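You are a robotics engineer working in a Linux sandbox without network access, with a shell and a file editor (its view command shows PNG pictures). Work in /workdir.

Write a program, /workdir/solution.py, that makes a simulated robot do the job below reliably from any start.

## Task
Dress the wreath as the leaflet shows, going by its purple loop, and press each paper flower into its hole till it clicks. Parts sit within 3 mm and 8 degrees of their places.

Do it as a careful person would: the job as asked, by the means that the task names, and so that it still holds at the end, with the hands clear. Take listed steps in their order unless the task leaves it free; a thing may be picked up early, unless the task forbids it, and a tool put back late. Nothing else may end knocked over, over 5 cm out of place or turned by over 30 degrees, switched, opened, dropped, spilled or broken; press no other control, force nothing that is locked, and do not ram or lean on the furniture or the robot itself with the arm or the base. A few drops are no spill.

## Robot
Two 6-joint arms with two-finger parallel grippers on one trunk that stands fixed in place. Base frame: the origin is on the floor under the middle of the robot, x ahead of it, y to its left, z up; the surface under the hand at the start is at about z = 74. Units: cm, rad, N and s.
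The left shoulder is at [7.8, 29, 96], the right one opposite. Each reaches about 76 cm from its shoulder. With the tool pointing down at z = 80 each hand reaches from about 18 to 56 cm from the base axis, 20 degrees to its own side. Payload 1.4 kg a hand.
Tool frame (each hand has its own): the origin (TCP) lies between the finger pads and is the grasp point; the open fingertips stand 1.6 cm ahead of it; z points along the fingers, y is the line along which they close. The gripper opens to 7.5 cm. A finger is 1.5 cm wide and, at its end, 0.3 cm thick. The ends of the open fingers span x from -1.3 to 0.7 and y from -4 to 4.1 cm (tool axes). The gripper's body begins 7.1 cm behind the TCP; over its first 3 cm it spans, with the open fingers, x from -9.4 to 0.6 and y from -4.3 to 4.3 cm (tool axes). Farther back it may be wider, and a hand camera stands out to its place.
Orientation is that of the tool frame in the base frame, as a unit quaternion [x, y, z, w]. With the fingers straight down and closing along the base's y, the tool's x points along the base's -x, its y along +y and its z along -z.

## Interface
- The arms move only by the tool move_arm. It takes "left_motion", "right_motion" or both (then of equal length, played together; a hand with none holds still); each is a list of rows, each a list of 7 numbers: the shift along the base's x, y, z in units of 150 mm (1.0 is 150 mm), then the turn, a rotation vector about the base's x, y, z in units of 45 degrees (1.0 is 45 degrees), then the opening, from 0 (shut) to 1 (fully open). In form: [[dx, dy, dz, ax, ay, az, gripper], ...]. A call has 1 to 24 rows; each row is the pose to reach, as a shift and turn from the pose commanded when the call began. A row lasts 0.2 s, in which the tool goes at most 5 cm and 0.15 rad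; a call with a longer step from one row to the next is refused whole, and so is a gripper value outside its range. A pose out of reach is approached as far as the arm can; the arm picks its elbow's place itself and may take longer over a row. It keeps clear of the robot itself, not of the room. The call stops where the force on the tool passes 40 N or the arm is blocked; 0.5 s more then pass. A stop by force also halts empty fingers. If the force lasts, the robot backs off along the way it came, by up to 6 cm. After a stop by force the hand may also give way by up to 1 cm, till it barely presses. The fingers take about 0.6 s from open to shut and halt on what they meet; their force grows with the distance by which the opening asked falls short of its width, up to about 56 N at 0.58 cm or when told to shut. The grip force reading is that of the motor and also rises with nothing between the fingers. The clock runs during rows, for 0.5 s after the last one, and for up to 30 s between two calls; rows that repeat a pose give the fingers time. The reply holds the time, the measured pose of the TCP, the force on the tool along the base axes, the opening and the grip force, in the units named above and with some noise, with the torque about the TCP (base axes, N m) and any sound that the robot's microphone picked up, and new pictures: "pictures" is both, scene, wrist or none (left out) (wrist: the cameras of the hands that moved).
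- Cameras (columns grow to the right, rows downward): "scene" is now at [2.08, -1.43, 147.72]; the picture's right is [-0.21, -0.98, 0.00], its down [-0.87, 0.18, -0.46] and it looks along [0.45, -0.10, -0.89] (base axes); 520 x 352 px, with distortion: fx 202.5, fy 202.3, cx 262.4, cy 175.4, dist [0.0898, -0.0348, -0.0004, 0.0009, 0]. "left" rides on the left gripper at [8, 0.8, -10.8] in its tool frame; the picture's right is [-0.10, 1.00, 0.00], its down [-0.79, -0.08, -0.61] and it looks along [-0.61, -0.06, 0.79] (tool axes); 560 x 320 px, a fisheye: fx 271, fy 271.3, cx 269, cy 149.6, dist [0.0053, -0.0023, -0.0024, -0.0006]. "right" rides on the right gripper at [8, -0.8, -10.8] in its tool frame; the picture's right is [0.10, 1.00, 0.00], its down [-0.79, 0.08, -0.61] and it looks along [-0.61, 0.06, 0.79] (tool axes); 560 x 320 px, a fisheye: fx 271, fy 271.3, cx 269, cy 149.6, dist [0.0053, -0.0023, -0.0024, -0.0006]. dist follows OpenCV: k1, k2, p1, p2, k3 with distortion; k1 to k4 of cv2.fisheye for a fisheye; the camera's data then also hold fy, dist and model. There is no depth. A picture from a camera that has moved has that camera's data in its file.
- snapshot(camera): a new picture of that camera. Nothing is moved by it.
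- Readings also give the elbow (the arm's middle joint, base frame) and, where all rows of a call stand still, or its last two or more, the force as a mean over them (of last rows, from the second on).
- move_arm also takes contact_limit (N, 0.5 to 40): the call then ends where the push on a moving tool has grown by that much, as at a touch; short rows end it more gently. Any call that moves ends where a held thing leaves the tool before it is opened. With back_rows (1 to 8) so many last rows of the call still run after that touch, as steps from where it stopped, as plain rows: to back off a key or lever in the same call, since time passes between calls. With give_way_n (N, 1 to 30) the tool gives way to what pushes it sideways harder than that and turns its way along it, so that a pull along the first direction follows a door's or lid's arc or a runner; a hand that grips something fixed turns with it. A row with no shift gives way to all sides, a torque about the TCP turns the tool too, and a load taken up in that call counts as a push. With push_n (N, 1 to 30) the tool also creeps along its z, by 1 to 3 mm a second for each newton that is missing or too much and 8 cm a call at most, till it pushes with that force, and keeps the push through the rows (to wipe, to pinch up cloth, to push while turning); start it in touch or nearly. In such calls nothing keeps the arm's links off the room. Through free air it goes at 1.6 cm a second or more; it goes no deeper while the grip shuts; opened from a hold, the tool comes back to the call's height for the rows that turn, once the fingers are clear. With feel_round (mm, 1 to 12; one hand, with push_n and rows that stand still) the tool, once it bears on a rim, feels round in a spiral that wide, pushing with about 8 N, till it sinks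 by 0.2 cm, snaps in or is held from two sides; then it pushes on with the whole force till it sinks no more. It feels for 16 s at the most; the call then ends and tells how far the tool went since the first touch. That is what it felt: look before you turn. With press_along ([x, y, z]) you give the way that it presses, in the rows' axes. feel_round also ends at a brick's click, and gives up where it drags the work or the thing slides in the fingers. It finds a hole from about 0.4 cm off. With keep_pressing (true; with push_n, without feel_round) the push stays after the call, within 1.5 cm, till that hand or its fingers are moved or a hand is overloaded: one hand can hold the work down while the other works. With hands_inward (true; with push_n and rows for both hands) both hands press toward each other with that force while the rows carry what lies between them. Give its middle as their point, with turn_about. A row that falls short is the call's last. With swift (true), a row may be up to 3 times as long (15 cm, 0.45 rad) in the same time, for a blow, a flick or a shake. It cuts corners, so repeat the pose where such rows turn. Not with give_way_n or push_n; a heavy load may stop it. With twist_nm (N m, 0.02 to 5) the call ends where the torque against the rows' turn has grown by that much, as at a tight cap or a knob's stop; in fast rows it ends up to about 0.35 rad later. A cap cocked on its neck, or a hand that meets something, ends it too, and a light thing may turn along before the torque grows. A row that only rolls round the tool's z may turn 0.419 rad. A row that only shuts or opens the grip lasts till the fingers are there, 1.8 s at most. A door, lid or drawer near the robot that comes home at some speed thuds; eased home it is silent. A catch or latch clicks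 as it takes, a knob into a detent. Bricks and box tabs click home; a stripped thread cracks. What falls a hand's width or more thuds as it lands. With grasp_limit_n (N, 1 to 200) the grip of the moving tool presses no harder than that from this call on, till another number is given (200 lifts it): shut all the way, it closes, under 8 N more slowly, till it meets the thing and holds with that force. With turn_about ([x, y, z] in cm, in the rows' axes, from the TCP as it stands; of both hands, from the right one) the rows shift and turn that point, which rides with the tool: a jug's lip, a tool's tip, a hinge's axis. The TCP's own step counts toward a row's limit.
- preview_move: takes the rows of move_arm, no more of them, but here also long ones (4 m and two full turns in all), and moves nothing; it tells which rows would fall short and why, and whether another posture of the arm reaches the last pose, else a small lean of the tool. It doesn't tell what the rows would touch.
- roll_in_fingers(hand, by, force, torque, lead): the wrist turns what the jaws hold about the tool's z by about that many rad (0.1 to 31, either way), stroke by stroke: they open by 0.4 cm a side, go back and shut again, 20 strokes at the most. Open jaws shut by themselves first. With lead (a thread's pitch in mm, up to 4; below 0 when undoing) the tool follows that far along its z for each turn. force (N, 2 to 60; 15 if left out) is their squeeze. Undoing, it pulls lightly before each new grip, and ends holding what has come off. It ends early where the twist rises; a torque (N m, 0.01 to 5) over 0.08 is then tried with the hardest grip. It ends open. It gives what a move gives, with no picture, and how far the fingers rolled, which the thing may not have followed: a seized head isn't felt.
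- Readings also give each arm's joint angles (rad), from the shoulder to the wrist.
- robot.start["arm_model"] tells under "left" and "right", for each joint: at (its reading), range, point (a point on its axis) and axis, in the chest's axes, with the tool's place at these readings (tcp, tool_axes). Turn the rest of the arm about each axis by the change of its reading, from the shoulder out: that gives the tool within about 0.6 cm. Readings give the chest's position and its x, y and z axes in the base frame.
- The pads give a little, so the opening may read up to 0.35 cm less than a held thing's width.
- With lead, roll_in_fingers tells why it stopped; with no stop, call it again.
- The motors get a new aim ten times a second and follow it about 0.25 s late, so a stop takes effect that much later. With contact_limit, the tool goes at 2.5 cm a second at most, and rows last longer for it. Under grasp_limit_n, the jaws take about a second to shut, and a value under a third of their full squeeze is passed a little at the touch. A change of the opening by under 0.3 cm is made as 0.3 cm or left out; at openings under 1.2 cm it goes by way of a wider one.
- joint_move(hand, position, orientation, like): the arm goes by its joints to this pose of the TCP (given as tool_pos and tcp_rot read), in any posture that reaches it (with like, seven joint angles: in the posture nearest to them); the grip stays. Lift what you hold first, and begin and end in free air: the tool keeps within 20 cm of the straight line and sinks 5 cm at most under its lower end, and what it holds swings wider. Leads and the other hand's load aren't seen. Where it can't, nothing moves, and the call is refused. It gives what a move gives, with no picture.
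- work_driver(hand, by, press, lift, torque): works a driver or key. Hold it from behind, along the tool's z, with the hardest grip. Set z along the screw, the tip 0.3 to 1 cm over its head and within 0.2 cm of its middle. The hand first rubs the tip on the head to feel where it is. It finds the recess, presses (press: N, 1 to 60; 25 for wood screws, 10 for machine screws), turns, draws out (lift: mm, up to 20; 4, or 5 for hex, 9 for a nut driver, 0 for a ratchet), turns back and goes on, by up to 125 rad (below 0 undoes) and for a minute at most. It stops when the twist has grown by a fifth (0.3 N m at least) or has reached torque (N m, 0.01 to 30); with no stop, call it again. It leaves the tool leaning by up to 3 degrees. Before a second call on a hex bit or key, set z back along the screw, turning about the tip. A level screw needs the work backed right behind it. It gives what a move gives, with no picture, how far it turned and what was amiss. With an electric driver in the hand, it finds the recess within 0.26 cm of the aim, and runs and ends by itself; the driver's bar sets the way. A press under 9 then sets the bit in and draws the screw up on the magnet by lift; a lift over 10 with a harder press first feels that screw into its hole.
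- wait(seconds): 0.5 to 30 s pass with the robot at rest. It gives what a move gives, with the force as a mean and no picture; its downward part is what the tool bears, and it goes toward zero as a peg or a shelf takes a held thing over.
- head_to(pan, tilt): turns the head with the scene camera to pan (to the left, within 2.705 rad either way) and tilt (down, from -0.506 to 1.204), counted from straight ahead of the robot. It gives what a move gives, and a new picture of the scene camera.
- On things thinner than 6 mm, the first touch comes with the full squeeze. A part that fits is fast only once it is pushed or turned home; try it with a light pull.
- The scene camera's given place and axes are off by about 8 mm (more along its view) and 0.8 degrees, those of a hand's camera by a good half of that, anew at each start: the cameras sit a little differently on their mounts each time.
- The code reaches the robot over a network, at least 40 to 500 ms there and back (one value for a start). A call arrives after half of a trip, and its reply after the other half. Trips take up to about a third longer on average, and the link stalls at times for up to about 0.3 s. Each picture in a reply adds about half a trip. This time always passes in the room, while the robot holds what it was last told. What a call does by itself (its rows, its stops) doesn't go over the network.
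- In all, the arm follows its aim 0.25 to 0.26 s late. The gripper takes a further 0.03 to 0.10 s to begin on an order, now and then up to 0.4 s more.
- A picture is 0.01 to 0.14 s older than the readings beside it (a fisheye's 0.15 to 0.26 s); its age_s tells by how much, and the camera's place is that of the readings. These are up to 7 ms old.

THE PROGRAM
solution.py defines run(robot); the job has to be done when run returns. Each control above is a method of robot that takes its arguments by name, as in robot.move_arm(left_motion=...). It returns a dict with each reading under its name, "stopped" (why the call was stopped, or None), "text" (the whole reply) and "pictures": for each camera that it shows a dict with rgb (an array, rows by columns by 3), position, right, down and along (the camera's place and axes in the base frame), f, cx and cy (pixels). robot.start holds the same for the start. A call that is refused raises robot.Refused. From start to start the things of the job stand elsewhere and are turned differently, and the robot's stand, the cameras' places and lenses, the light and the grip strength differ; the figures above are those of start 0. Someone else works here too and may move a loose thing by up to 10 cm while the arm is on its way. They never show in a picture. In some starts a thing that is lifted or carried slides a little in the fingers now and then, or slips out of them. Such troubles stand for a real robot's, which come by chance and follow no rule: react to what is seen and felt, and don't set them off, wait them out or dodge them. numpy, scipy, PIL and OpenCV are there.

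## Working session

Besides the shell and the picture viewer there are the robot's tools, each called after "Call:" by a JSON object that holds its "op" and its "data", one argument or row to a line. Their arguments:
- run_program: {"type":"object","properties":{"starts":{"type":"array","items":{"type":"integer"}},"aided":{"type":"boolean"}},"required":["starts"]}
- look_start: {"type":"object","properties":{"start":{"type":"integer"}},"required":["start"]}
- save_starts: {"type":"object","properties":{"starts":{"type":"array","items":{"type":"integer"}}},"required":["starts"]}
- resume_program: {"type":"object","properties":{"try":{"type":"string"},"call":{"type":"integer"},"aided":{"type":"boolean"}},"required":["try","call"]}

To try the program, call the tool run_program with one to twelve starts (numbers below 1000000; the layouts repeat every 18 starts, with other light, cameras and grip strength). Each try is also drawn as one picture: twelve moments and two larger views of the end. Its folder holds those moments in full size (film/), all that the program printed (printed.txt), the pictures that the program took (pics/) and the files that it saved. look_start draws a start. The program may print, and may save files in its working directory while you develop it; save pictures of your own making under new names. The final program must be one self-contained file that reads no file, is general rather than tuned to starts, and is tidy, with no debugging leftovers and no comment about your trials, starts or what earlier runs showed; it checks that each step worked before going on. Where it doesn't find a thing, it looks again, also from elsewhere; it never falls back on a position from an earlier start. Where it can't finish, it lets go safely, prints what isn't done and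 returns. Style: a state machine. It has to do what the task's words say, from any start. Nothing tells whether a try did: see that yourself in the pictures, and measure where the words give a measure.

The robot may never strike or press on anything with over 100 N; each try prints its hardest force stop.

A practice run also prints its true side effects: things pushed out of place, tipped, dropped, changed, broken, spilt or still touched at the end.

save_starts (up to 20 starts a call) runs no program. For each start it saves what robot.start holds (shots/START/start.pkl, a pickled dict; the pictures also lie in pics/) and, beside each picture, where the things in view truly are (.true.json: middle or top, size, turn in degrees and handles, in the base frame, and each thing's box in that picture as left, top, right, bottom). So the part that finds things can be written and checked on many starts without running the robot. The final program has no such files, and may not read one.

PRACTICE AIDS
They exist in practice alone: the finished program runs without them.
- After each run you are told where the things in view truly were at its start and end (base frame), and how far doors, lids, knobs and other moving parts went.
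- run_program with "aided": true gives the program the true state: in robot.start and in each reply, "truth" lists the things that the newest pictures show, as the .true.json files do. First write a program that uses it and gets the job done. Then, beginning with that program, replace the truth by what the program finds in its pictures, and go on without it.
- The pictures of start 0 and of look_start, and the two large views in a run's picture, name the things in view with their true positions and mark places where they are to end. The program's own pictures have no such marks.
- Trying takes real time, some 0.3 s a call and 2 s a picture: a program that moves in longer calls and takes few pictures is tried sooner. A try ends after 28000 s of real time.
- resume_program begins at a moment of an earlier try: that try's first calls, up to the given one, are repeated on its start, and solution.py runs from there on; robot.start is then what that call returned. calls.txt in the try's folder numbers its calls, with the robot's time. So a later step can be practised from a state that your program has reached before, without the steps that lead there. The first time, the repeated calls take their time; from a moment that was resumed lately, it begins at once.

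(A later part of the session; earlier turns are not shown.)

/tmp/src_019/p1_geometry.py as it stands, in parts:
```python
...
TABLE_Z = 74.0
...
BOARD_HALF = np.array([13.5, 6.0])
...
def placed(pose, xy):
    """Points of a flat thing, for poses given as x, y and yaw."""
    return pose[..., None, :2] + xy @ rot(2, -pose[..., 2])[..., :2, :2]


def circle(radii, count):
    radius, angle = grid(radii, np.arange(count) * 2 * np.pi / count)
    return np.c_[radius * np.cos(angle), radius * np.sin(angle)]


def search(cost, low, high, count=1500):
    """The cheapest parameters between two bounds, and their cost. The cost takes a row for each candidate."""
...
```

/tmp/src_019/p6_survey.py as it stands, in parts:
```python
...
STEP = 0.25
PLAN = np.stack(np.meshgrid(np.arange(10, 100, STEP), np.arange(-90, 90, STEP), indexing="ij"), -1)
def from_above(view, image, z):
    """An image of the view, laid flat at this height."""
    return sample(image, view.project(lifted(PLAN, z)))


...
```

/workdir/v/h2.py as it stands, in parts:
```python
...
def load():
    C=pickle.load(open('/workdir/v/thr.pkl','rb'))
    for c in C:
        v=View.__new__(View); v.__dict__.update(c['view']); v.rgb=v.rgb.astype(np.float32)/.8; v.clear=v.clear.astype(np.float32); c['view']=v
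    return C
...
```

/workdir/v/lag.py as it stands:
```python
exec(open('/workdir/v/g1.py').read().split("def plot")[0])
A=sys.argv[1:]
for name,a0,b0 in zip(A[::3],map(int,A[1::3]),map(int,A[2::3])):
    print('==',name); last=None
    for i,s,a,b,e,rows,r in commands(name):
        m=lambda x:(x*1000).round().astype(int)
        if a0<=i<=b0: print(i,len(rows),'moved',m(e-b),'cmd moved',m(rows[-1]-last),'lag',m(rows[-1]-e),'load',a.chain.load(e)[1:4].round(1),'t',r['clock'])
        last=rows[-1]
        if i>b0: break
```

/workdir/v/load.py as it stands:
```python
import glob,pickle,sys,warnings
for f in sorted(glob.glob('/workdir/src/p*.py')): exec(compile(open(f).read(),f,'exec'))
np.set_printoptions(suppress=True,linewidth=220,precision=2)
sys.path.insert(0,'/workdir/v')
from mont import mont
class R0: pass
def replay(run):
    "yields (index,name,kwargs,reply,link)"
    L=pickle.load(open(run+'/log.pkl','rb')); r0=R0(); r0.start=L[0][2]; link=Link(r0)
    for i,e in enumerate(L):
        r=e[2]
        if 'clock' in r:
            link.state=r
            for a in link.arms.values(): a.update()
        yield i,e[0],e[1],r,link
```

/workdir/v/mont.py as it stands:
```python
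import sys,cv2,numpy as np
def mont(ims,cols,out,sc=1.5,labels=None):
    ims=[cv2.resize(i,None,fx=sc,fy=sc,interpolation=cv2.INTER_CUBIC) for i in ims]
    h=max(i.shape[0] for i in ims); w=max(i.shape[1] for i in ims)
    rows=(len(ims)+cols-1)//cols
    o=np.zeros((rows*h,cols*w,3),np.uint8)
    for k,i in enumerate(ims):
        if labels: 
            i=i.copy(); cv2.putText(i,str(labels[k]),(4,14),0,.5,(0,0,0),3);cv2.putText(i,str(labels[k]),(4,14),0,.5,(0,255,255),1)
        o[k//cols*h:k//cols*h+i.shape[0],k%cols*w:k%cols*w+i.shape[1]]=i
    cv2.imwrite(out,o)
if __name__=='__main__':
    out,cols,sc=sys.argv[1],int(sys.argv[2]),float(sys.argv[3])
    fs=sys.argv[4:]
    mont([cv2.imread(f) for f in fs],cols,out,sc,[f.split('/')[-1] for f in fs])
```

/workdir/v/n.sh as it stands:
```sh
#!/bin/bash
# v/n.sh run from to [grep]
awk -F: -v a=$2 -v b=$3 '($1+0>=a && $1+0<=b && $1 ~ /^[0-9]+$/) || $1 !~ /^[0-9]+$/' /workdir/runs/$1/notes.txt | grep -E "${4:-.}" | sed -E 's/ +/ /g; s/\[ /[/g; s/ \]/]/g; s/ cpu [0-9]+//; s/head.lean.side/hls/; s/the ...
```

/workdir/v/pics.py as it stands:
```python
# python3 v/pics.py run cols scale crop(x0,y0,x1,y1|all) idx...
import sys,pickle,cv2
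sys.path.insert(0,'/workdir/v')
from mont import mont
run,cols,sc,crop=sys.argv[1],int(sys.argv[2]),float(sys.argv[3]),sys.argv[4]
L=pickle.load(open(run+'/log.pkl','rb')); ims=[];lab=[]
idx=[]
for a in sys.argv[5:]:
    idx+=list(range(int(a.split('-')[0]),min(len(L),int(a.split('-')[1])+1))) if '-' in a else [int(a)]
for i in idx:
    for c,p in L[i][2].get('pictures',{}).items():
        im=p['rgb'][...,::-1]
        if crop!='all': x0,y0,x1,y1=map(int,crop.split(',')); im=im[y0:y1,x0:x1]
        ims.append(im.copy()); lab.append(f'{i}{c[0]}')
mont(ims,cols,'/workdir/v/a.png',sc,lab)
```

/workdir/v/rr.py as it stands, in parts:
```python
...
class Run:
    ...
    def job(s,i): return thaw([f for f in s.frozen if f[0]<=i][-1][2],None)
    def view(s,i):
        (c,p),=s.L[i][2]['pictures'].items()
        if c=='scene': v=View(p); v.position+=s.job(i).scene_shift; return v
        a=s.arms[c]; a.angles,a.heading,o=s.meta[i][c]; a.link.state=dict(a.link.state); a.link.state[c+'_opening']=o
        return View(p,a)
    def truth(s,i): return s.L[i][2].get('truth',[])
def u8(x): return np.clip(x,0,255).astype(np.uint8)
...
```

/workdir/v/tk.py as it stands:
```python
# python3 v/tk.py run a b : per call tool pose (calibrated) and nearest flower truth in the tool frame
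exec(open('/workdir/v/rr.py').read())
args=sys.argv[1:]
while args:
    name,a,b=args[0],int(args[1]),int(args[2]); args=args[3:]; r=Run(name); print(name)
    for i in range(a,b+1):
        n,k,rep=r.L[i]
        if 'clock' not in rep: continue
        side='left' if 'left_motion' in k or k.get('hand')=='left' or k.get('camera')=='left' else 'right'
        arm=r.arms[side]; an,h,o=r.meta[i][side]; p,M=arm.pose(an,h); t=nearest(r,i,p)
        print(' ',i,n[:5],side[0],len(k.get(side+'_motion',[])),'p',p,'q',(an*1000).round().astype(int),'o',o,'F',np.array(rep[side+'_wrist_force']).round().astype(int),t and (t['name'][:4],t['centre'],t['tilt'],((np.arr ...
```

```bash
cd /workdir; python3 v/tk.py 019_start24 234 236 019_start27 258 262 019_start27 603 607 019_start26 267 282 | cut -c1-200; python3 v/lag.py 019_start24 234 236 019_start27 258 262 019_start27 603 607 019_start26 267 282;  python3 v/show.py 5 110 019_start26:268,270,272,274,276 019_start27:259,261,604,606 019_start35:875,877,879,881,883
```

```text
019_start24
  234 move_ r 17 p [59.25 -4.38 85.06] q [ 424 1176  277 1216 -257 -654] o 4.64 F [-3  0  0] ('peon', [59.4, -4.2, 83.9], 5, array([0.3, 0. , 1.1]))
  236 move_ r 8 p [56.76 -5.61 90.7 ] q [ 421  960  467 1242 -255 -660] o 4.64 F [12  6  2] ('peon', [57.1, -5.3, 89.4], 5, array([ 0.2, -0.1,  1.4]))
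019_start27
  258 move_ r 17 p [ 55.9  -20.3   85.78] q [  33 1124  402 1500 -676 -682] o 4.43 F [-11   0  -1] ('peon', [56.0, -19.7, 84.1], 5, array([ 0.4, -0.3,  1.7]))
  260 move_ r 7 p [ 55.91 -20.2   81.06] q [  28 1161  521 1354 -686 -672] o 4.43 F [-3  0  2] ('peon', [56.1, -19.5, 79.4], 4, array([ 0.3, -0.4,  1.8]))
  262 move_ r 7 p [ 55.99 -20.16  85.82] q [  30 1189  277 1580 -686 -672] o 4.43 F [-8  0 -1] ('peon', [56.0, -19.5, 84.1], 3, array([ 0.5, -0.3,  1.8]))
019_start27
  603 move_ l 19 p [ 39.12 -20.36  84.15] q [-1000  1267   182  1196  -201  -431] o 3.7 F [-1  3  1] ('chry', [39.7, -20.8, 82.6], 5, array([0.2, 0. , 1.7]))
  605 move_ l 6 p [ 38.98 -20.02  79.5 ] q [-1014  1283   329  1059  -255  -419] o 3.76 F [-6 12  1] ('chry', [39.8, -20.4, 78.1], 13, array([0. , 0.1, 1.7]))
  607 move_ l 8 p [ 37.72 -17.85  85.45] q [-1009  1026   598  1036  -253  -417] o 3.74 F [  8 -10   1] ('chry', [38.6, -18.6, 84.0], 13, array([-0.1, -0.2,  1.8]))
019_start26
  267 move_ l 14 p [57.57  2.46 84.6 ] q [-445  791 1181  408  356  782] o 3.54 F [10 -4 -3] ('chry', [58.3, 1.5, 83.1], 5, array([ 0.2, -0.1,  1.9]))
  269 move_ l 7 p [57.98  2.75 80.43] q [-422  859 1284  182  396  789] o 3.62 F [ 0 -2  3] ('chry', [58.8, 1.7, 79.2], 2, array([0.1, 0. , 1.8]))
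  271 move_ l 7 p [58.26  2.35 80.56] q [-487  932 1036  505  196  784] o 3.62 F [-10   6   1] ('chry', [59.1, 1.8, 79.1], 13, array([0.2, 0.1, 1.8]))
  273 move_ l 5 p [58.03  2.38 80.29] q [-459  902 1132  390  286  780] o 3.62 F [ 9 -5 -2] ('chry', [58.8, 1.7, 78.6], 9, array([ 0.4, -0. ,  1.9]))
  275 move_ l 6 p [58.21  1.4  80.77] q [-510  967  945  589  164  763] o 3.62 F [-10   6   1] ('chry', [59.0, 0.9, 79.2], 15, array([0.3, 0.1, 1.8]))
  277 move_ l 5 p [58.04  2.25 80.22] q [-468  902 1137  380  262  787] o 3.62 F [10 -6 -3] ('chry', [58.8, 1.6, 78.6], 9, array([ 0.4, -0.1,  1.9]))
  279 move_ l 5 p [58.18  1.51 80.67] q [-508  960  966  568  166  763] o 3.62 F [-9  6  1] ('chry', [59.0, 1.0, 79.1], 15, array([0.3, 0.1, 1.8]))
  281 move_ l 5 p [58.03  2.33 80.23] q [-468  899 1144  374  259  791] o 3.62 F [ 9 -6 -3] ('chry', [58.8, 1.6, 78.6], 9, array([ 0.3, -0.1,  1.9]))
== 019_start24
234 17 moved [ 777  234 -457  194   15  -94] cmd moved [ 780  292 -456  187    2  -94] lag [  0  20 -14   4 -16 -13] load [13.   5.5  0.7] t 521.8
236 8 moved [  -3 -216  190   26    2   -6] cmd moved [  -9 -270  218   35   15   -1] lag [ -6 -34  14  13  -3  -9] load [12.1  5.5  0.7] t 524.5
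== 019_start27
258 17 moved [  646   981 -1698   958  -526  1255] cmd moved [  656  1037 -1729   972  -542  1283] lag [  6  39 -44  29 -19  17] load [12.3  5.   0.2] t 554.7
260 7 moved [  -5   37  119 -146  -10   10] cmd moved [ -15   34  146 -177  -11    2] lag [ -4  37 -17  -3 -20   9] load [12.4  4.9  0.2] t 557.5
262 7 moved [   2   28 -244  226    0    0] cmd moved [   5  -14 -216  232   20   -8] lag [-1 -5 10  4  0  1] load [12.4  4.9  0.1] t 560.1
== 019_start27
603 19 moved [-1028   366  -733   471  -309  -579] cmd moved [-1036   422  -743   472  -335  -603] lag [ -4  20 -22  12 -13 -13] load [13.3  5.5  0.8] t 1371.5
605 6 moved [ -14   16  147 -137  -54   12] cmd moved [ -18   39  126 -152  -55   37] lag [ -8  43 -43  -3 -14  12] load [13.3  5.5  0.7] t 1374.0
607 8 moved [   5 -257  269  -23    2    2] cmd moved [   8 -336  337   -9   15  -12] lag [ -5 -36  25  12  -2  -2] load [12.5  5.5  0.7] t 1376.8
== 019_start26
267 14 moved [-375 -515  945 -342   36   86] cmd moved [-376 -500  952 -357   47   75] lag [  1 -40  17 -21  13 -11] load [11.3  5.5  1.1] t 619.9
269 7 moved [  23   68  103 -226   40    7] cmd moved [  28  134   98 -223   47   29] lag [  5  26  12 -18  19  11] load [11.3  5.2  1.1] t 622.7
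271 7 moved [ -65   73 -248  323 -200   -5] cmd moved [ -75   77 -287  360 -233  -30] lag [ -5  30 -26  20 -14 -14] load [11.9  5.4  1. ] t 625.5
273 5 moved [  28  -30   96 -115   90   -4] cmd moved [  37  -97  137 -156  119    0] lag [  4 -37  15 -21  15 -10] load [11.7  5.3  1. ] t 627.8
275 6 moved [ -51   65 -187  199 -122  -17] cmd moved [ -60  129 -218  236 -156  -19] lag [ -5  27 -16  16 -19 -12] load [12.1  5.5  1. ] t 630.3
277 5 moved [  42  -65  192 -209   98   24] cmd moved [  50 -135  233 -252  130   46] lag [  2 -43  25 -27  13  10] load [11.7  5.3  1. ] t 632.6
279 5 moved [ -40   58 -171  188  -96  -24] cmd moved [ -47  129 -217  236 -121  -45] lag [ -5  28 -21  21 -13 -11] load [12.1  5.5  1. ] t 634.8
281 5 moved [  40  -61  178 -194   93   28] cmd moved [  48 -127  213 -232  122   46] lag [  3 -39  14 -18  16   7] load [11.7  5.3  1. ] t 637.1
```

View /workdir/v/a.png

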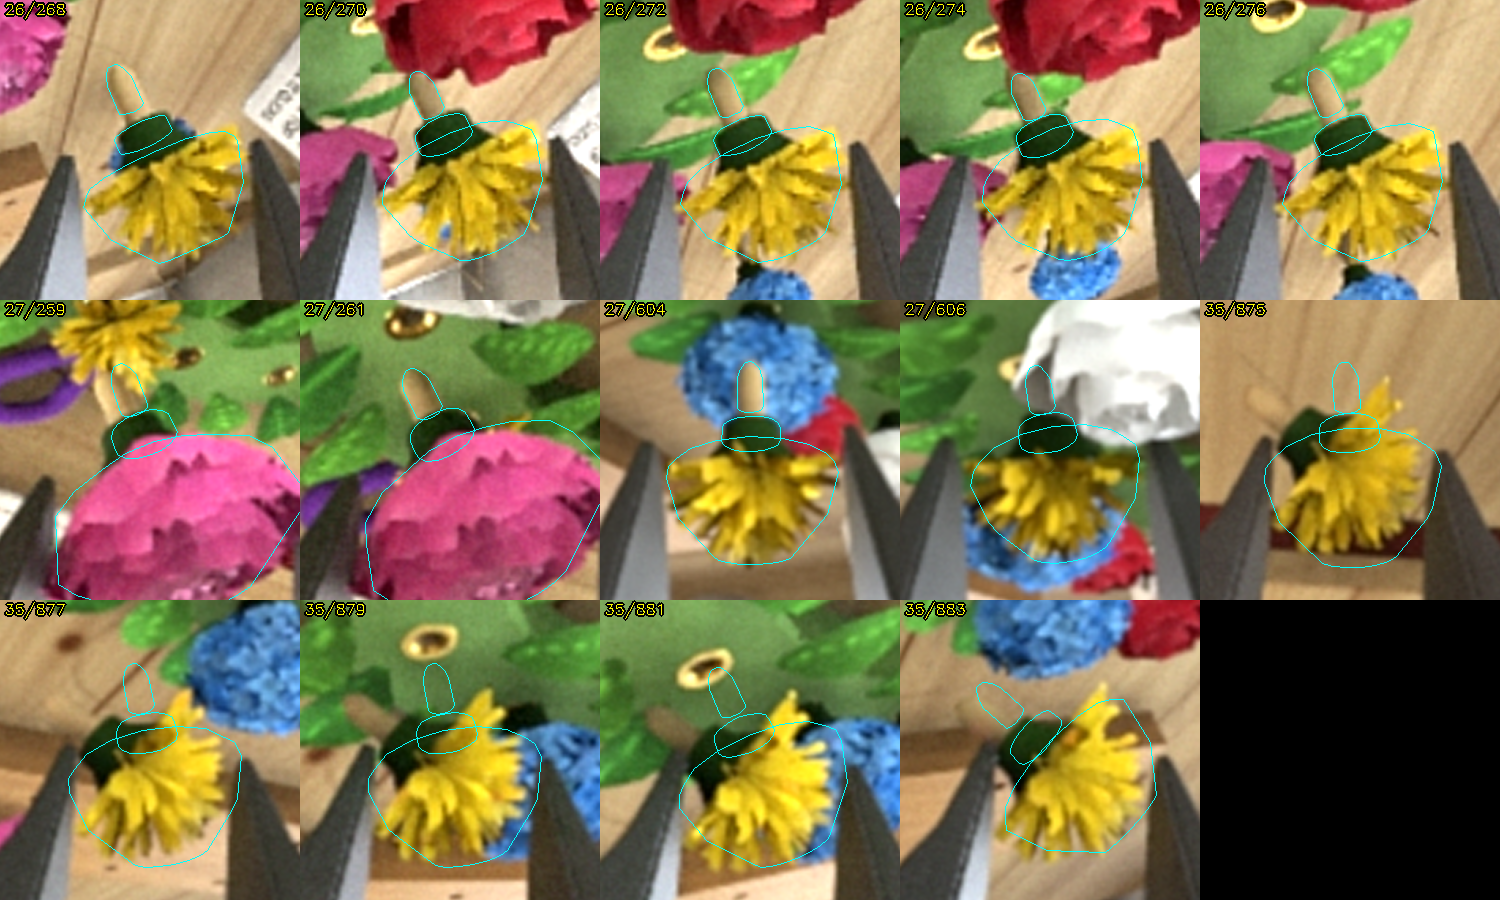

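```bash
cd /workdir; python3 v/sum.py 019_start35 | sed -E 's/ ghost [a-z]+ \[[^]]*\] (\?|t[0-9]+ az-?[0-9]+) tries [0-9.]+/ g/g' | cut -c1-200; cat > v/k1.py <<'E'
exec(open('/workdir/v/rr.py').read())
ims=[];lab=[]
for a in sys.argv[1:]:
    name,i=a.split(':'); i=int(i); r=Run(name)
    while 'scene' not in (r.L[i][2].get('pictures') or {}): i+=1
    v=r.view(i); j=r.job(i+1); w=j.world
    im=u8(from_above(v,v.rgb,TABLE_Z)[...,::-1]*1.1).copy()
    def px(xy): return ((np.asarray(xy)[...,:2]-PLAN[0,0])/STEP)[...,::-1].round().astype(np.int32)
    cs,_=cv2.findContours(w.allowed.astype(np.uint8),cv2.RETR_LIST,cv2.CHAIN_APPROX_NONE); cv2.drawContours(im,cs,-1,(0,255,0),1)
    for b in w.boxes: cv2.polylines(im,[px(placed(b[:3],np.array([[1,1],[1,-1],[-1,-1],[-1,1]])*b[3:5]))],True,(0,0,255),1)
    for b in w.boards: cv2.polylines(im,[px(placed(b,np.array([[1,1],[1,-1],[-1,-1],[-1,1]])*BOARD_HALF))],True,(255,0,255),1)
    for f in w.flowers: cv2.circle(im,tuple(px(f.waist).tolist()),10,(255,255,0),1)
    for d in w.decoys: cv2.drawMarker(im,tuple(px(d).tolist()),(0,0,0),cv2.MARKER_CROSS,8)
    for t in r.truth(i):
        if 'head' in t['name']: cv2.circle(im,tuple(px(t['centre']).tolist()),2,(255,255,255),-1)
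        elif 'size' in t: 
            cv2.polylines(im,[px(placed(np.r_[t['centre'][:2],np.radians(t['yaw'])],np.array([[1,1],[1,-1],[-1,-1],[-1,1]])*np.array(t['size'][:2])/2))],True,(255,255,255),1); print(name,t['name'],t['centre'],t['size'],t['yaw'])
    ims.append(im[::-1,::-1].copy()); lab.append(a)
mont(ims,2,'/workdir/v/a.png',1,lab)
E
python3 v/k1.py 019_start35:60 019_start35:858 019_start20:60 019_start31:60 019_start18:60 019_start26:60
```

```text
== 019_start35  g
44 I r red t63/t63@26,-33 Tr2.27 C(39,5) g
62 I r red t63/t63@25,-33 Tr2.15 C(37,7)(36,10) TH3 --0.55 +-1.15 ok !snap P21:-1.45t2 g
96 I r blue t56/t56@25,-45 Tr3.15 C(28,0)(28,4) TH4 --0.5 +-1.2 ok P21:-1.3t2 !snap P26:-1.4t2 g
135 I r yellow t0/t0@24,12 Tr1.95 !body C(32,2)(33,1) TH0 --0.0 --0.0 +-1.1 ok P21:-1.3t2 !snap P26:-1.4t1 g
179 I r pink t0/t0@35,-33 Tr0.65 C(32,2)(35,-1) TH1 --0.6 +-1.1 ok !snap P21:-1.4t0 g
213 I r white t63/t63@53,-32 Tr7.07 C(81,2) LAY g
231 I r white t63/t64@50,-39 Tr1.13 C(33,0)(31,2) TH2 +-0.85 ok !snap P21:-1.45t1 g
267 I l red t63/t63@32,31 Tl1.51 C(32,-10)(32,-11) TH9 +4.9 NOT C(35,-13)(36,-12) TH14 LAY g
314 I r yellow t52/t51@32,5
320 I l yellow t52/t51@32,4 Tl3.69 C(31,11)(31,12) TH11 +-0.9 ok !snap P21:-1.4t2 g
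357 I l red t63/t63@32,31 Tl0.98 C(32,-13)(32,-14) TH9 +-0.75 ok !snap P21:-1.45t0 g
393 I r white t63/t63@65,-46 Tr1.8 C(30,9)(29,8) TH12 --0.35 +-1.05 ok !snap P21:-1.45t3
426 I l red t63/t63@62,6 Tl14.95 !LEFT g
443 I r red NOFIT g
447 I r red NOFIT
451 SWEEP
487 SWEEP
523 SWEEP
559 SWEEP
593 I l blue t56/t56@47,26 Tl1.17 C(30,1)(30,-2) TH13 -0.0 -0.0 --0.2 -0.0 --0.2 +-1.0 ok !snap P21:-1.4t1
658 I r pink t0/t0@36,-56 Tr0.7 C(32,0)(31,4) TH7 --1.3 -0.0 -0.0 --0.1 C(53,2)(54,1) TH7 --1.1 --1.3 --1.1 -0.1 -1.6 -0.0 LAY
816 I r pink t56/t56@35,7
822 I l pink t56/t56@35,6 Tl1.18 C(32,-8)(29,-7) TH7 --0.3 +-0.9 ok !snap P21:-1.4t2
861 I r yellow t0/t0@48,-53 Tr2.74 C(32,7)(32,13) TH5 C(34,49) LAY
889 I r yellow t52/t52@48,-40 Tr4.08
904 I l yellow t0/t0@48,8 Tl3.72 C(35,9)(34,8) TH5 --0.0 LAY
937 I l yellow t114/t113@39,8 Tl9.62 C(-67,-9) LAY
955 I l yellow t52/t52@41,13 Tl3.08 C(25,0)(25,-5) TH8 FINDW C(25,-6)(26,-4) TH8 FINDW C(26,-1)(25,-4) TH8 FINDW C(26,-1)(26,-4) TH8 FINDW C(26,-6)(26,-3) TH8 --0.3 +-0.8 ok !snap P21:-1.4t2
END seated 11 clock 2642.3
019_start35 leafy wreath ring [43.5, -12.9, 75.2] [31.3, 33.3, 2.4] -90.0
019_start35 leafy wreath ring [43.0, -12.8, 75.2] [31.3, 33.3, 2.4] -89.0
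019_start20 leafy wreath ring [45.2, -2.8, 75.2] [31.3, 33.3, 2.4] -94.0
019_start31 leafy wreath ring [39.7, 7.2, 75.2] [31.3, 33.3, 2.4] -90.0
019_start18 leafy wreath ring [39.1, -11.9, 75.2] [31.3, 33.3, 2.4] -88.0
019_start26 leafy wreath ring [49.1, 5.4, 75.2] [31.3, 33.3, 2.4] -95.0
```

View /workdir/v/a.png

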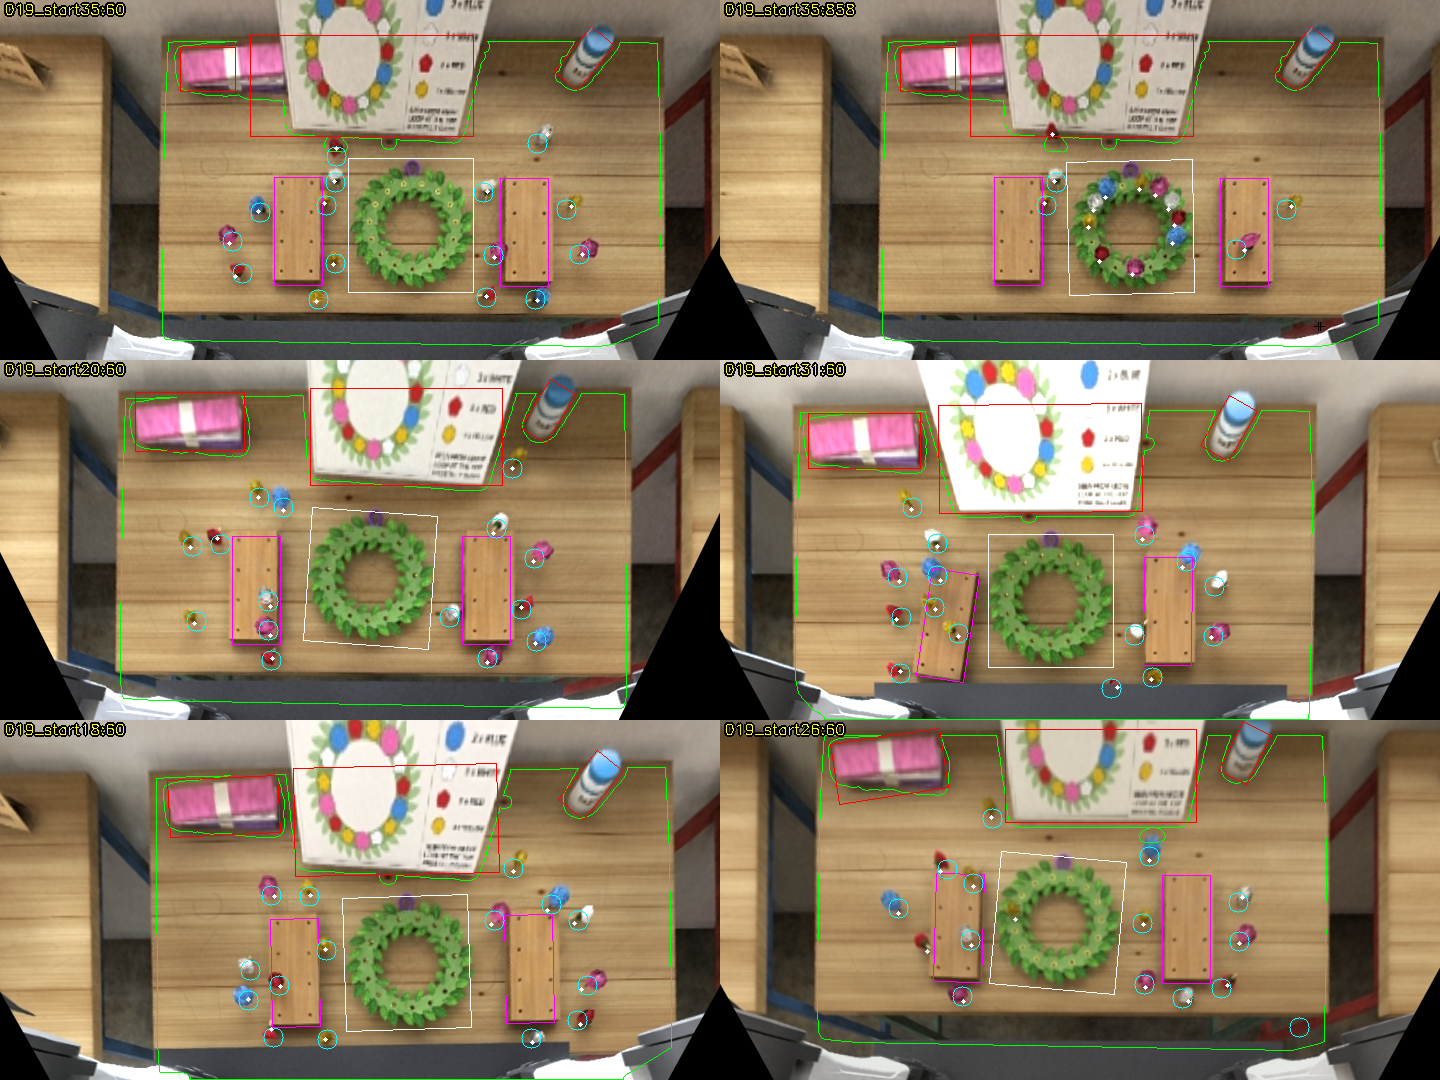

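```bash
cd /workdir; python3 v/sum.py 019_start31 | sed -E 's/ ghost [a-z]+ \[[^]]*\] (\?|t[0-9]+ az-?[0-9]+) tries [0-9.]+/ g/g' | cut -c1-160; grep -nE "red \[(1[5-9]|20)\." runs/019_start31/notes.txt | grep -E "TAKE" | cut -c1-150; python3 - <<'E'
import json,glob
for s in range(18):
    T=json.load(open(glob.glob(f'/workdir/shots/{s}/pics/*scene*.true.json')[0])) if glob.glob(f'/workdir/shots/{s}/pics/*scene*.true.json') else None
    if s==0: print(type(T), T[0] if isinstance(T,list) else list(T)[:3])
E
head -c 1500 v/truth.txt
```

```text
== 019_start31 
43 SWEEP
47 I l yellow t114/t114@25,19 Tl10.97 C(88,1) LAY
66 I l yellow t52/t52@31,30 Tl2.11 C(33,2)(34,5) TH11 --0.5 +-1.1 ok !snap P21:-1.4t0
104 I l red t63/t63@22,46 Tl1.49 C(32,17)(31,12) TH14 +-0.75 ok !snap P21:-1.45t1
136 I l yellow t0/t0@37,36 Tl2.95 C(29,-1)(30,-2) TH0 --0.0 --0.0 --0.0 +-1.0 ok !snap P21:-1.4t2
185 I l pink t0/t0@44,45 Tl1.16 C(38,1)(41,2) TH10 -0.0 +-0.6 ok !snap P21:-1.4t2
227 I r white t101/t100@31,-13 Tr7.94 C(-70,-6) LAY
247 I r white t63/t64@31,-19 Tr0.58 C(33,2)(30,2) TH2 +-0.85 ok !snap P21:-1.45t1
276 I l red t63/t63@18,-9
283 I r pink t0/t0@55,-16 Tr1.0 C(33,0)(31,5) TH1 +-1.1 ok !snap P21:-1.4t0
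314 I l blue t0/t0@45,35 Tl0.49 C(32,-5)(34,-9) TH13 +-1.1 ok !snap P21:-1.4t2
343 I r yellow t0/t0@20,-18
348 I l yellow t0/t0@20,-19 Tl7.0 !body
363 I r yellow t0/t0@20,-18 Tl7.69 C(-37,-1) LAY
381 I r blue t0/t0@48,-26 Tr0.45 C(32,1)(32,1) TH4 +-0.7 ok !snap P21:-1.4t1
409 I l white t63/t63@54,36 Tl6.92 C(89,2) LAY
427 I l white t63/t64@49,42 Tl1.16 C(35,-2)(35,-1) TH12 --0.05 --0.35 +-0.95 ok !snap P21:-1.45t1
475 I l red t63/t63@36,45 Tl2.21 C(33,4)(31,7) TH9 FINDW C(31,6)(32,7) TH9 FINDW C(31,6)(31,7) TH9 FINDW C(31,5)(31,6) TH9 FINDW C(32,5)(31,6) TH9 --0.05 FINDW 
617 I l yellow t0/t0@62,42 Tl3.52 C(25,-12)(29,-11) TH8 --0.0 --0.0 --0.0 --0.3 +-1.0 ok !snap P21:-1.4t4
669 I r white t63/t63@43,-34 Tr1.7 C(38,-4)(39,-2) TH6 +-0.75 ok !snap P21:-1.45t2
701 I r pink t0/t0@30,-33 Tr2.62 C(20,-1)(19,4) TH7 FINDW C(18,0)(21,4) TH7 FINDW C(19,0)(22,4) TH7 FINDW C(17,1)(21,4) TH7 FINDW C(19,-1)(22,3) TH7 FINDW C(20,
782 I l red t63/t63@18,-9 Tl25.26
798 I r red t63/t63@18,-8 Tl20.09
813 I r yellow t52/t52@29,-19 Tr7.88 C(23,22)(23,19) TH5 FINDW C(22,19)(24,21) TH5 FINDW C(23,21)(24,20) TH5 --0.2 +-0.8 ok !snap P21:-1.4t2
868 I r red t63/t63@18,-8
873 I l red t63/t63@18,-9 Tl24.72
889 I r red t63/t63@18,-8 Tl21.83 !move_arm ['heard: thud'] g
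903 I r red NOFIT
907 SWEEP g
920 I r red NOFIT
926 SWEEP g
939 I r red NOFIT
943 SWEEP
END seated 13 clock 2395.1
638:787: TAKE clock 1870.8 left red [17.5 -9.  75.9] t63 az86 tries 2.5 hole 7 cpu 257
651:802: TAKE clock 1916.0 right red [18.  -7.7 75.8] t63 az86 tries 3.75 hole 7 cpu 268
716:878: TAKE clock 2109.8 left red [17.6 -9.1 75.9] t63 az86 tries 5.25 hole 5 cpu 298
729:893: TAKE clock 2156.1 right red [18.  -7.7 75.8] t63 az86 tries 6.5 hole 5 cpu 309
<class 'dict'> ['time_s', 'things']
START 0 16 [30.27, 14.0, 102.04] [26.56, -45.94, 95.56] [-0.209, 1.094] [0.0, 0.01, 96.0]
    chrysant [20.1, 8.4, 76.2] [3.9, 3.9, 4.4] -178.0 0 [74.0, 78.4] []
    chrysant [42.6, 8.5, 76.2] [3.9, 3.9, 4.4] 31.0 0 [74.0, 78.4] []
    chrysant [56.0, 12.2, 76.2] [3.9, 3.9, 4.4] -117.0 0 [74.0, 78.4] []
    chrysant [62.0, -38.4, 76.2] [3.9, 3.9, 4.4] 137.0 0 [74.0, 78.4] []
    hydrange [30.1, 27.7, 76.6] [4.6, 4.6, 5.2] -4.0 0 [74.0, 79.2] []
    hydrange [52.2, -47.0, 76.6] [4.6, 4.6, 5.2] 178.0 0 [74.0, 79.2] []
    leafy wr [39.1, -11.9, 75.2] [31.3, 33.3, 2.4] -88.0 0 [74.0, 76.4] []
    peony he [32.5, -55.5, 76.5] [4.8, 4.8, 5.0] -72.0 0 [74.0, 79.0] []
    peony he [48.7, -33.1, 76.5] [4.8, 4.8, 5.0] -136.0 0 [74.0, 79.0] []
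    peony he [55.8, 21.3, 76.5] [4.8, 4.8, 5.0] 144.0 0 [74.0, 79.0] []
    rose hea [19.3, -43.3, 75.2] [3.8, 3.8, 4.7] -95.0 63 [72.5, 78.0] []
    rose hea [22.4, 22.1, 76.2] [3.8, 3.8, 4.7] 170.0 102 [73.9, 78.6] []
    rose hea [23.9, -55.2, 75.2] [3.8, 3.8, 4.7] -127.0 63 [72.5, 78.0] []
    rose hea [33.3, 19.7, 77.1] [3.8, 3.8, 4.7] -90.0 0 [74.8, 79.5] []
    rose hea [39.2, 27.6, 75.2] [3.8, 3.8, 4.7] -9.0 63 [72.5, 78.0] []
    rose hea [49.1, -53.8, 75.2] [3.8, 3.8, 4.7] 94.0 63 [72.5, 78.0] []
START 1 16 [33.05, 25.41, 102.1] [30.11, -39.81, 99.34] [0.045, 1.101] [0.02, 0.01, 96.01]
    chrysant [20.9, -23.0, 76.2] [3.9, 3.9, 4.4] 24.0 0 [74.0, 78.4] []
    chrysant [46.3, 19.6, 76.2] [3.9, 3.9, 4.4] -4.0 0 [74.0, 78.4] []
    chrysa
```

```bash
cd /workdir; W=220 v/n.sh 019_start31 782 903 | grep -v '^ \[' | grep -vE "fit t|eyelets|peg|contact|hold|FIND|CARRY|APPR|THREAD" | head -70; python3 - <<'E'
import re
s=None
for l in open('/workdir/v/truth.txt'):
    if l.startswith('START'): s=l.split()[1]; continue
    m=re.search(r'\[([^]]*)\]',l); c=list(map(float,m[1].split(',')))
    if c[0]<21.5 and 'leafy' not in l: print(s,l.strip())
E
```

```text
782: seated 12 missing 0 ring [38. 7.5 -0.01] boards [33.46 32.81 -0.16 37.02 -22.04 -0.]
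782: PLAN clock 1853.0 right red [17.8 -9.1 75.9] t63 az84 tries 2.25 hole 7
782: grasp left cost 21.88 hls [0, -27, -17] [5.47 0.26 1.27] slant -20 skew 46 gap 0.71 1
782: grasp right cost 25.83 hls [2, -41, 3] [5.9 0.05 1.3] slant -25 skew 65 gap 0.37 19
782: INSPECT clock 1853.0 left red [17.8 -9.1 75.9] t63 az84 tries 2.25 hole 7
787: locate True 2 red [17.5 -9. 75.9] t63 az86 tries 2.5 centre [17.4 -10.1 75.3] truth rose [17.9, -9.5, 75.2] t63
787: PLAN clock 1870.8 left red [17.5 -9. 75.9] t63 az86 tries 2.5 hole 7
787: grasp left cost 25.26 hls [0, -28, -21] [5.74 0.27 1.3] slant -23 skew 42 gap 0.49 1
787: grasp right cost 29.45 hls [2, -43, 2] [6.79 0.41 1.3] slant -30 skew 65 gap 0.14 41
787: TAKE clock 1870.8 left red [17.5 -9. 75.9] t63 az86 tries 2.5 hole 7
789: locate True 3 red [17.6 -9.1 75.9] t63 az85 tries 2.5 centre [17.5 -10.2 75.3] truth rose [17.9, -9.5, 75.2] t63
789: grasp left cost 24.0 hls [0, -26, -19] [6.39 0.1 1.3] slant -20 skew 44 gap 0.41 1
794: reach [-0.05 0.03 0.68] [-0.07 0.04 0.68] [0.01 0.15 0.66] [0.12 -0.06 0.72]
796: SURVEY clock 1896.2 left red [17.6 -9.1 75.9] ? tries 3.5 hole 7
798: seated 12 missing 0 ring [38.05 7.72 -0.01] boards [33.46 32.79 -0.15 37. -22. -0.]
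798: INSPECT clock 1902.0 right red [17.6 -9.1 75.9] ? tries 3.5 hole 7
802: locate True 2 red [18. -7.7 75.8] t63 az86 tries 3.75 centre [17.9 -8.8 75.2] truth rose [17.9, -9.5, 75.2] t63
802: PLAN clock 1916.0 right red [18. -7.7 75.8] t63 az86 tries 3.75 hole 7
802: grasp left cost 20.09 hls [0, -37, -2] [6.42 0.15 1.28] slant -29 skew 60 gap 0.48 17
802: grasp right cost 22.28 hls [2, -42, 9] [6.86 0.19 1.3] slant -24 skew 71 gap 0.28 19
802: TAKE clock 1916.0 right red [18. -7.7 75.8] t63 az86 tries 3.75 hole 7
804: locate True 3 red [17.7 -7.5 75.7] t63 az87 tries 3.75 centre [17.7 -8.7 75.2] truth rose [17.9, -9.5, 75.2] t63
804: grasp right cost 25.58 hls [2, -42, 6] [7.48 0.42 1.3] slant -29 skew 69 gap 0.28 17
809: reach [-0.61 -0.14 1.16] [-0.59 -0.13 1.16] [-0.59 -0.09 1.07] [-0.64 -0.1 1.24]
811: SURVEY clock 1941.3 right red [17.7 -7.5 75.7] ? tries 4.75 hole 7
813: seated 12 missing 0 ring [38.02 7.49 -0.01] boards [33.46 32.81 -0.16 37. -22.02 -0.]
813: INSPECT clock 1945.4 right yellow [29.5 -20. 76.8] ? tries 2.0 hole 7
817: locate True 2 yellow [28.8 -19.1 77.8] t52 az157 tries 2.25 centre [29.2 -19.2 77.5] truth chrys [29.6, -19.7, 77.6] t52
817: PLAN clock 1958.3 right yellow [28.8 -19.1 77.8] t52 az157 tries 2.25 hole 7
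817: grasp left cost 9.28 hls [-180, -9, 13] [6.45 -0.19 0.75] slant 38 skew -10 gap 0.06 19
817: grasp right cost 7.88 hls [117, -19, -9] [6.32 0.13 0.83] slant 22 skew 24 gap 0.29 1
817: TAKE clock 1958.3 right yellow [28.8 -19.1 77.8] t52 az157 tries 2.25 hole 7
819: locate True 3 yellow [29. -18.9 78.] t52 az152 tries 2.25 centre [29.3 -19. 77.7] truth chrys [29.6, -19.7, 77.6] t52
819: grasp right cost 7.1 hls [118, -23, -5] [7.5 0.12 0.74] slant 22 skew 22 gap 0.5 1
822: reach [0.25 -0.06 -0.01] [0.09 -0.24 0.02]
856: PRESS clock 2048.8 right yellow [29. -18.9 78.] t52 az152 tries 2.25 hole 5
857: threaded True [0.07 0.36 -1.07] tilt 3 waist [-0.2 0.01 1.11] slant 24 skew 24 tip [0.82 -1.07 3.36] true z -1.1] t2
859: reach [0.01 -0.02 -0.06]
861: !! move_arm ['heard: snap']
862: pressed 21.0 lever [7.1 -5. 1.5] o 3.61 true z -1.4] t2
865: SURVEY clock 2065.3 right yellow [29. -18.9 78.] t52 az152 tries 2.25 hole 5
868: seated 13 missing 0 ring [38.19 7.5 -0.01] boards [33.45 32.8 -0.15 37. -22.02 -0.]
868: INSPECT clock 2072.6 right red [19. -8.8 76.8] ? tries 4.75 hole 5
872: locate True 2 red [18.1 -7.8 75.8] t63 az88 tries 5.0 centre [18. -8.9 75.2] truth rose [17.9, -9.5, 75.2] t63
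872: PLAN clock 2087.1 right red [18.1 -7.8 75.8] t63 az88 tries 5.0 hole 5
872: grasp left cost 19.15 hls [0, -33, -2] [7.01 -0.08 1.08] slant -30 skew 61 gap 0.59 19
872: grasp right cost 23.64 hls [1, -29, 4] [6.93 -0.07 1.28] slant -22 skew 66 gap 0.46 19
873: INSPECT clock 2095.3 left red [18.1 -7.8 75.8] t63 az88 tries 5.0 hole 5
878: locate True 2 red [17.6 -9.1 75.9] t63 az86 tries 5.25 centre [17.5 -10.2 75.4] truth rose [17.9, -9.5, 75.2] t63
878: PLAN clock 2109.8 left red [17.6 -9.1 75.9] t63 az86 tries 5.25 hole 5
878: grasp left cost 24.72 hls [0, -35, -12] [7.2 0.2 1.3] slant -29 skew 51 gap 0.61 17
878: grasp right cost 31.54 hls [2, -37, 10] [6.3 0.05 1.3] slant -19 skew 72 gap 0.11 19
878: TAKE clock 2109.8 left red [17.6 -9.1 75.9] t63 az86 tries 5.25 hole 5
880: locate True 3 red [17.5 -9. 75.9] t63 az81 tries 5.25 centre [17.3 -10.1 75.3] truth rose [17.9, -9.5, 75.2] t63
880: grasp left cost 26.89 hls [0, -37, -10] [6.22 0.06 1.3] slant -24 skew 52 gap 0.74 41
885: reach [-0.16 0.34 1.87] [-0.18 0.31 1.8] [-0.05 0.46 1.63] [0.19 -0. 1.68]
887: SURVEY clock 2136.6 left red [17.5 -9. 75.9] ? tries 6.25 hole 5
889: seated 13 missing 0 ring [38.2 7.72 -0.01] boards [33.46 32.78 -0.15 37.01 -22.01 -0.]
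889: INSPECT clock 2142.3 right red [17.5 -9. 75.9] ? tries 6.25 hole 5
893: locate True 2 red [18. -7.7 75.8] t63 az86 tries 6.5 centre [18. -8.9 75.3] truth rose [17.9, -9.5, 75.2] t63
893: PLAN clock 2156.1 right red [18. -7.7 75.8] t63 az86 tries 6.5 hole 5
893: grasp left cost 21.83 hls [0, -34, 2] [7.39 0.58 1.3] slant -26 skew 65 gap 1.03 19
893: grasp right cost 23.87 hls [1, -30, 12] [7.19 0.24 1.3] slant -12 skew 74 gap 0.3 19
893: TAKE clock 2156.1 right red [18. -7.7 75.8] t63 az86 tries 6.5 hole 5
895: locate True 3 red [17.8 -7.6 75.8] t63 az86 tries 6.5 centre [17.7 -8.7 75.2] truth rose [17.9, -9.5, 75.2] t63
895: grasp right cost 27.49 hls [1, -32, 10] [7.32 0.3 1.3] slant -16 skew 73 gap 0.46 19
898: reach [0.06 0.22 -0.] [0.13 0.01 0.03]
899: !! move_arm ['heard: thud']
901: SURVEY clock 2184.5 right red [17.8 -7.6 75.8] ? tries 7.5 hole 5
903: seated 13 missing 0 ring [38.26 7.75 -0.01] boards [33.46 32.81 -0.15 37.03 -22.11 -0.01]
0 chrysant [20.1, 8.4, 76.2] [3.9, 3.9, 4.4] -178.0 0 [74.0, 78.4] []
0 rose hea [19.3, -43.3, 75.2] [3.8, 3.8, 4.7] -95.0 63 [72.5, 78.0] []
1 chrysant [20.9, -23.0, 76.2] [3.9, 3.9, 4.4] 24.0 0 [74.0, 78.4] []
13 chrysant [20.1, -18.1, 76.2] [3.9, 3.9, 4.4] 67.0 0 [74.0, 78.4] []
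13 rose hea [17.9, -9.5, 75.2] [3.8, 3.8, 4.7] -91.0 63 [72.5, 78.0] []
14 chrysant [20.4, -21.6, 76.2] [3.9, 3.9, 4.4] 100.0 0 [74.0, 78.4] []
14 rose hea [20.4, -35.7, 76.3] [3.8, 3.8, 4.7] 159.0 180 [74.0, 78.7] []
```

```bash
cd /workdir; python3 v/pics.py runs/019_start31 3 1 all 784 786 789 800 802 804 891 893 895
```

```text
(no output)
```

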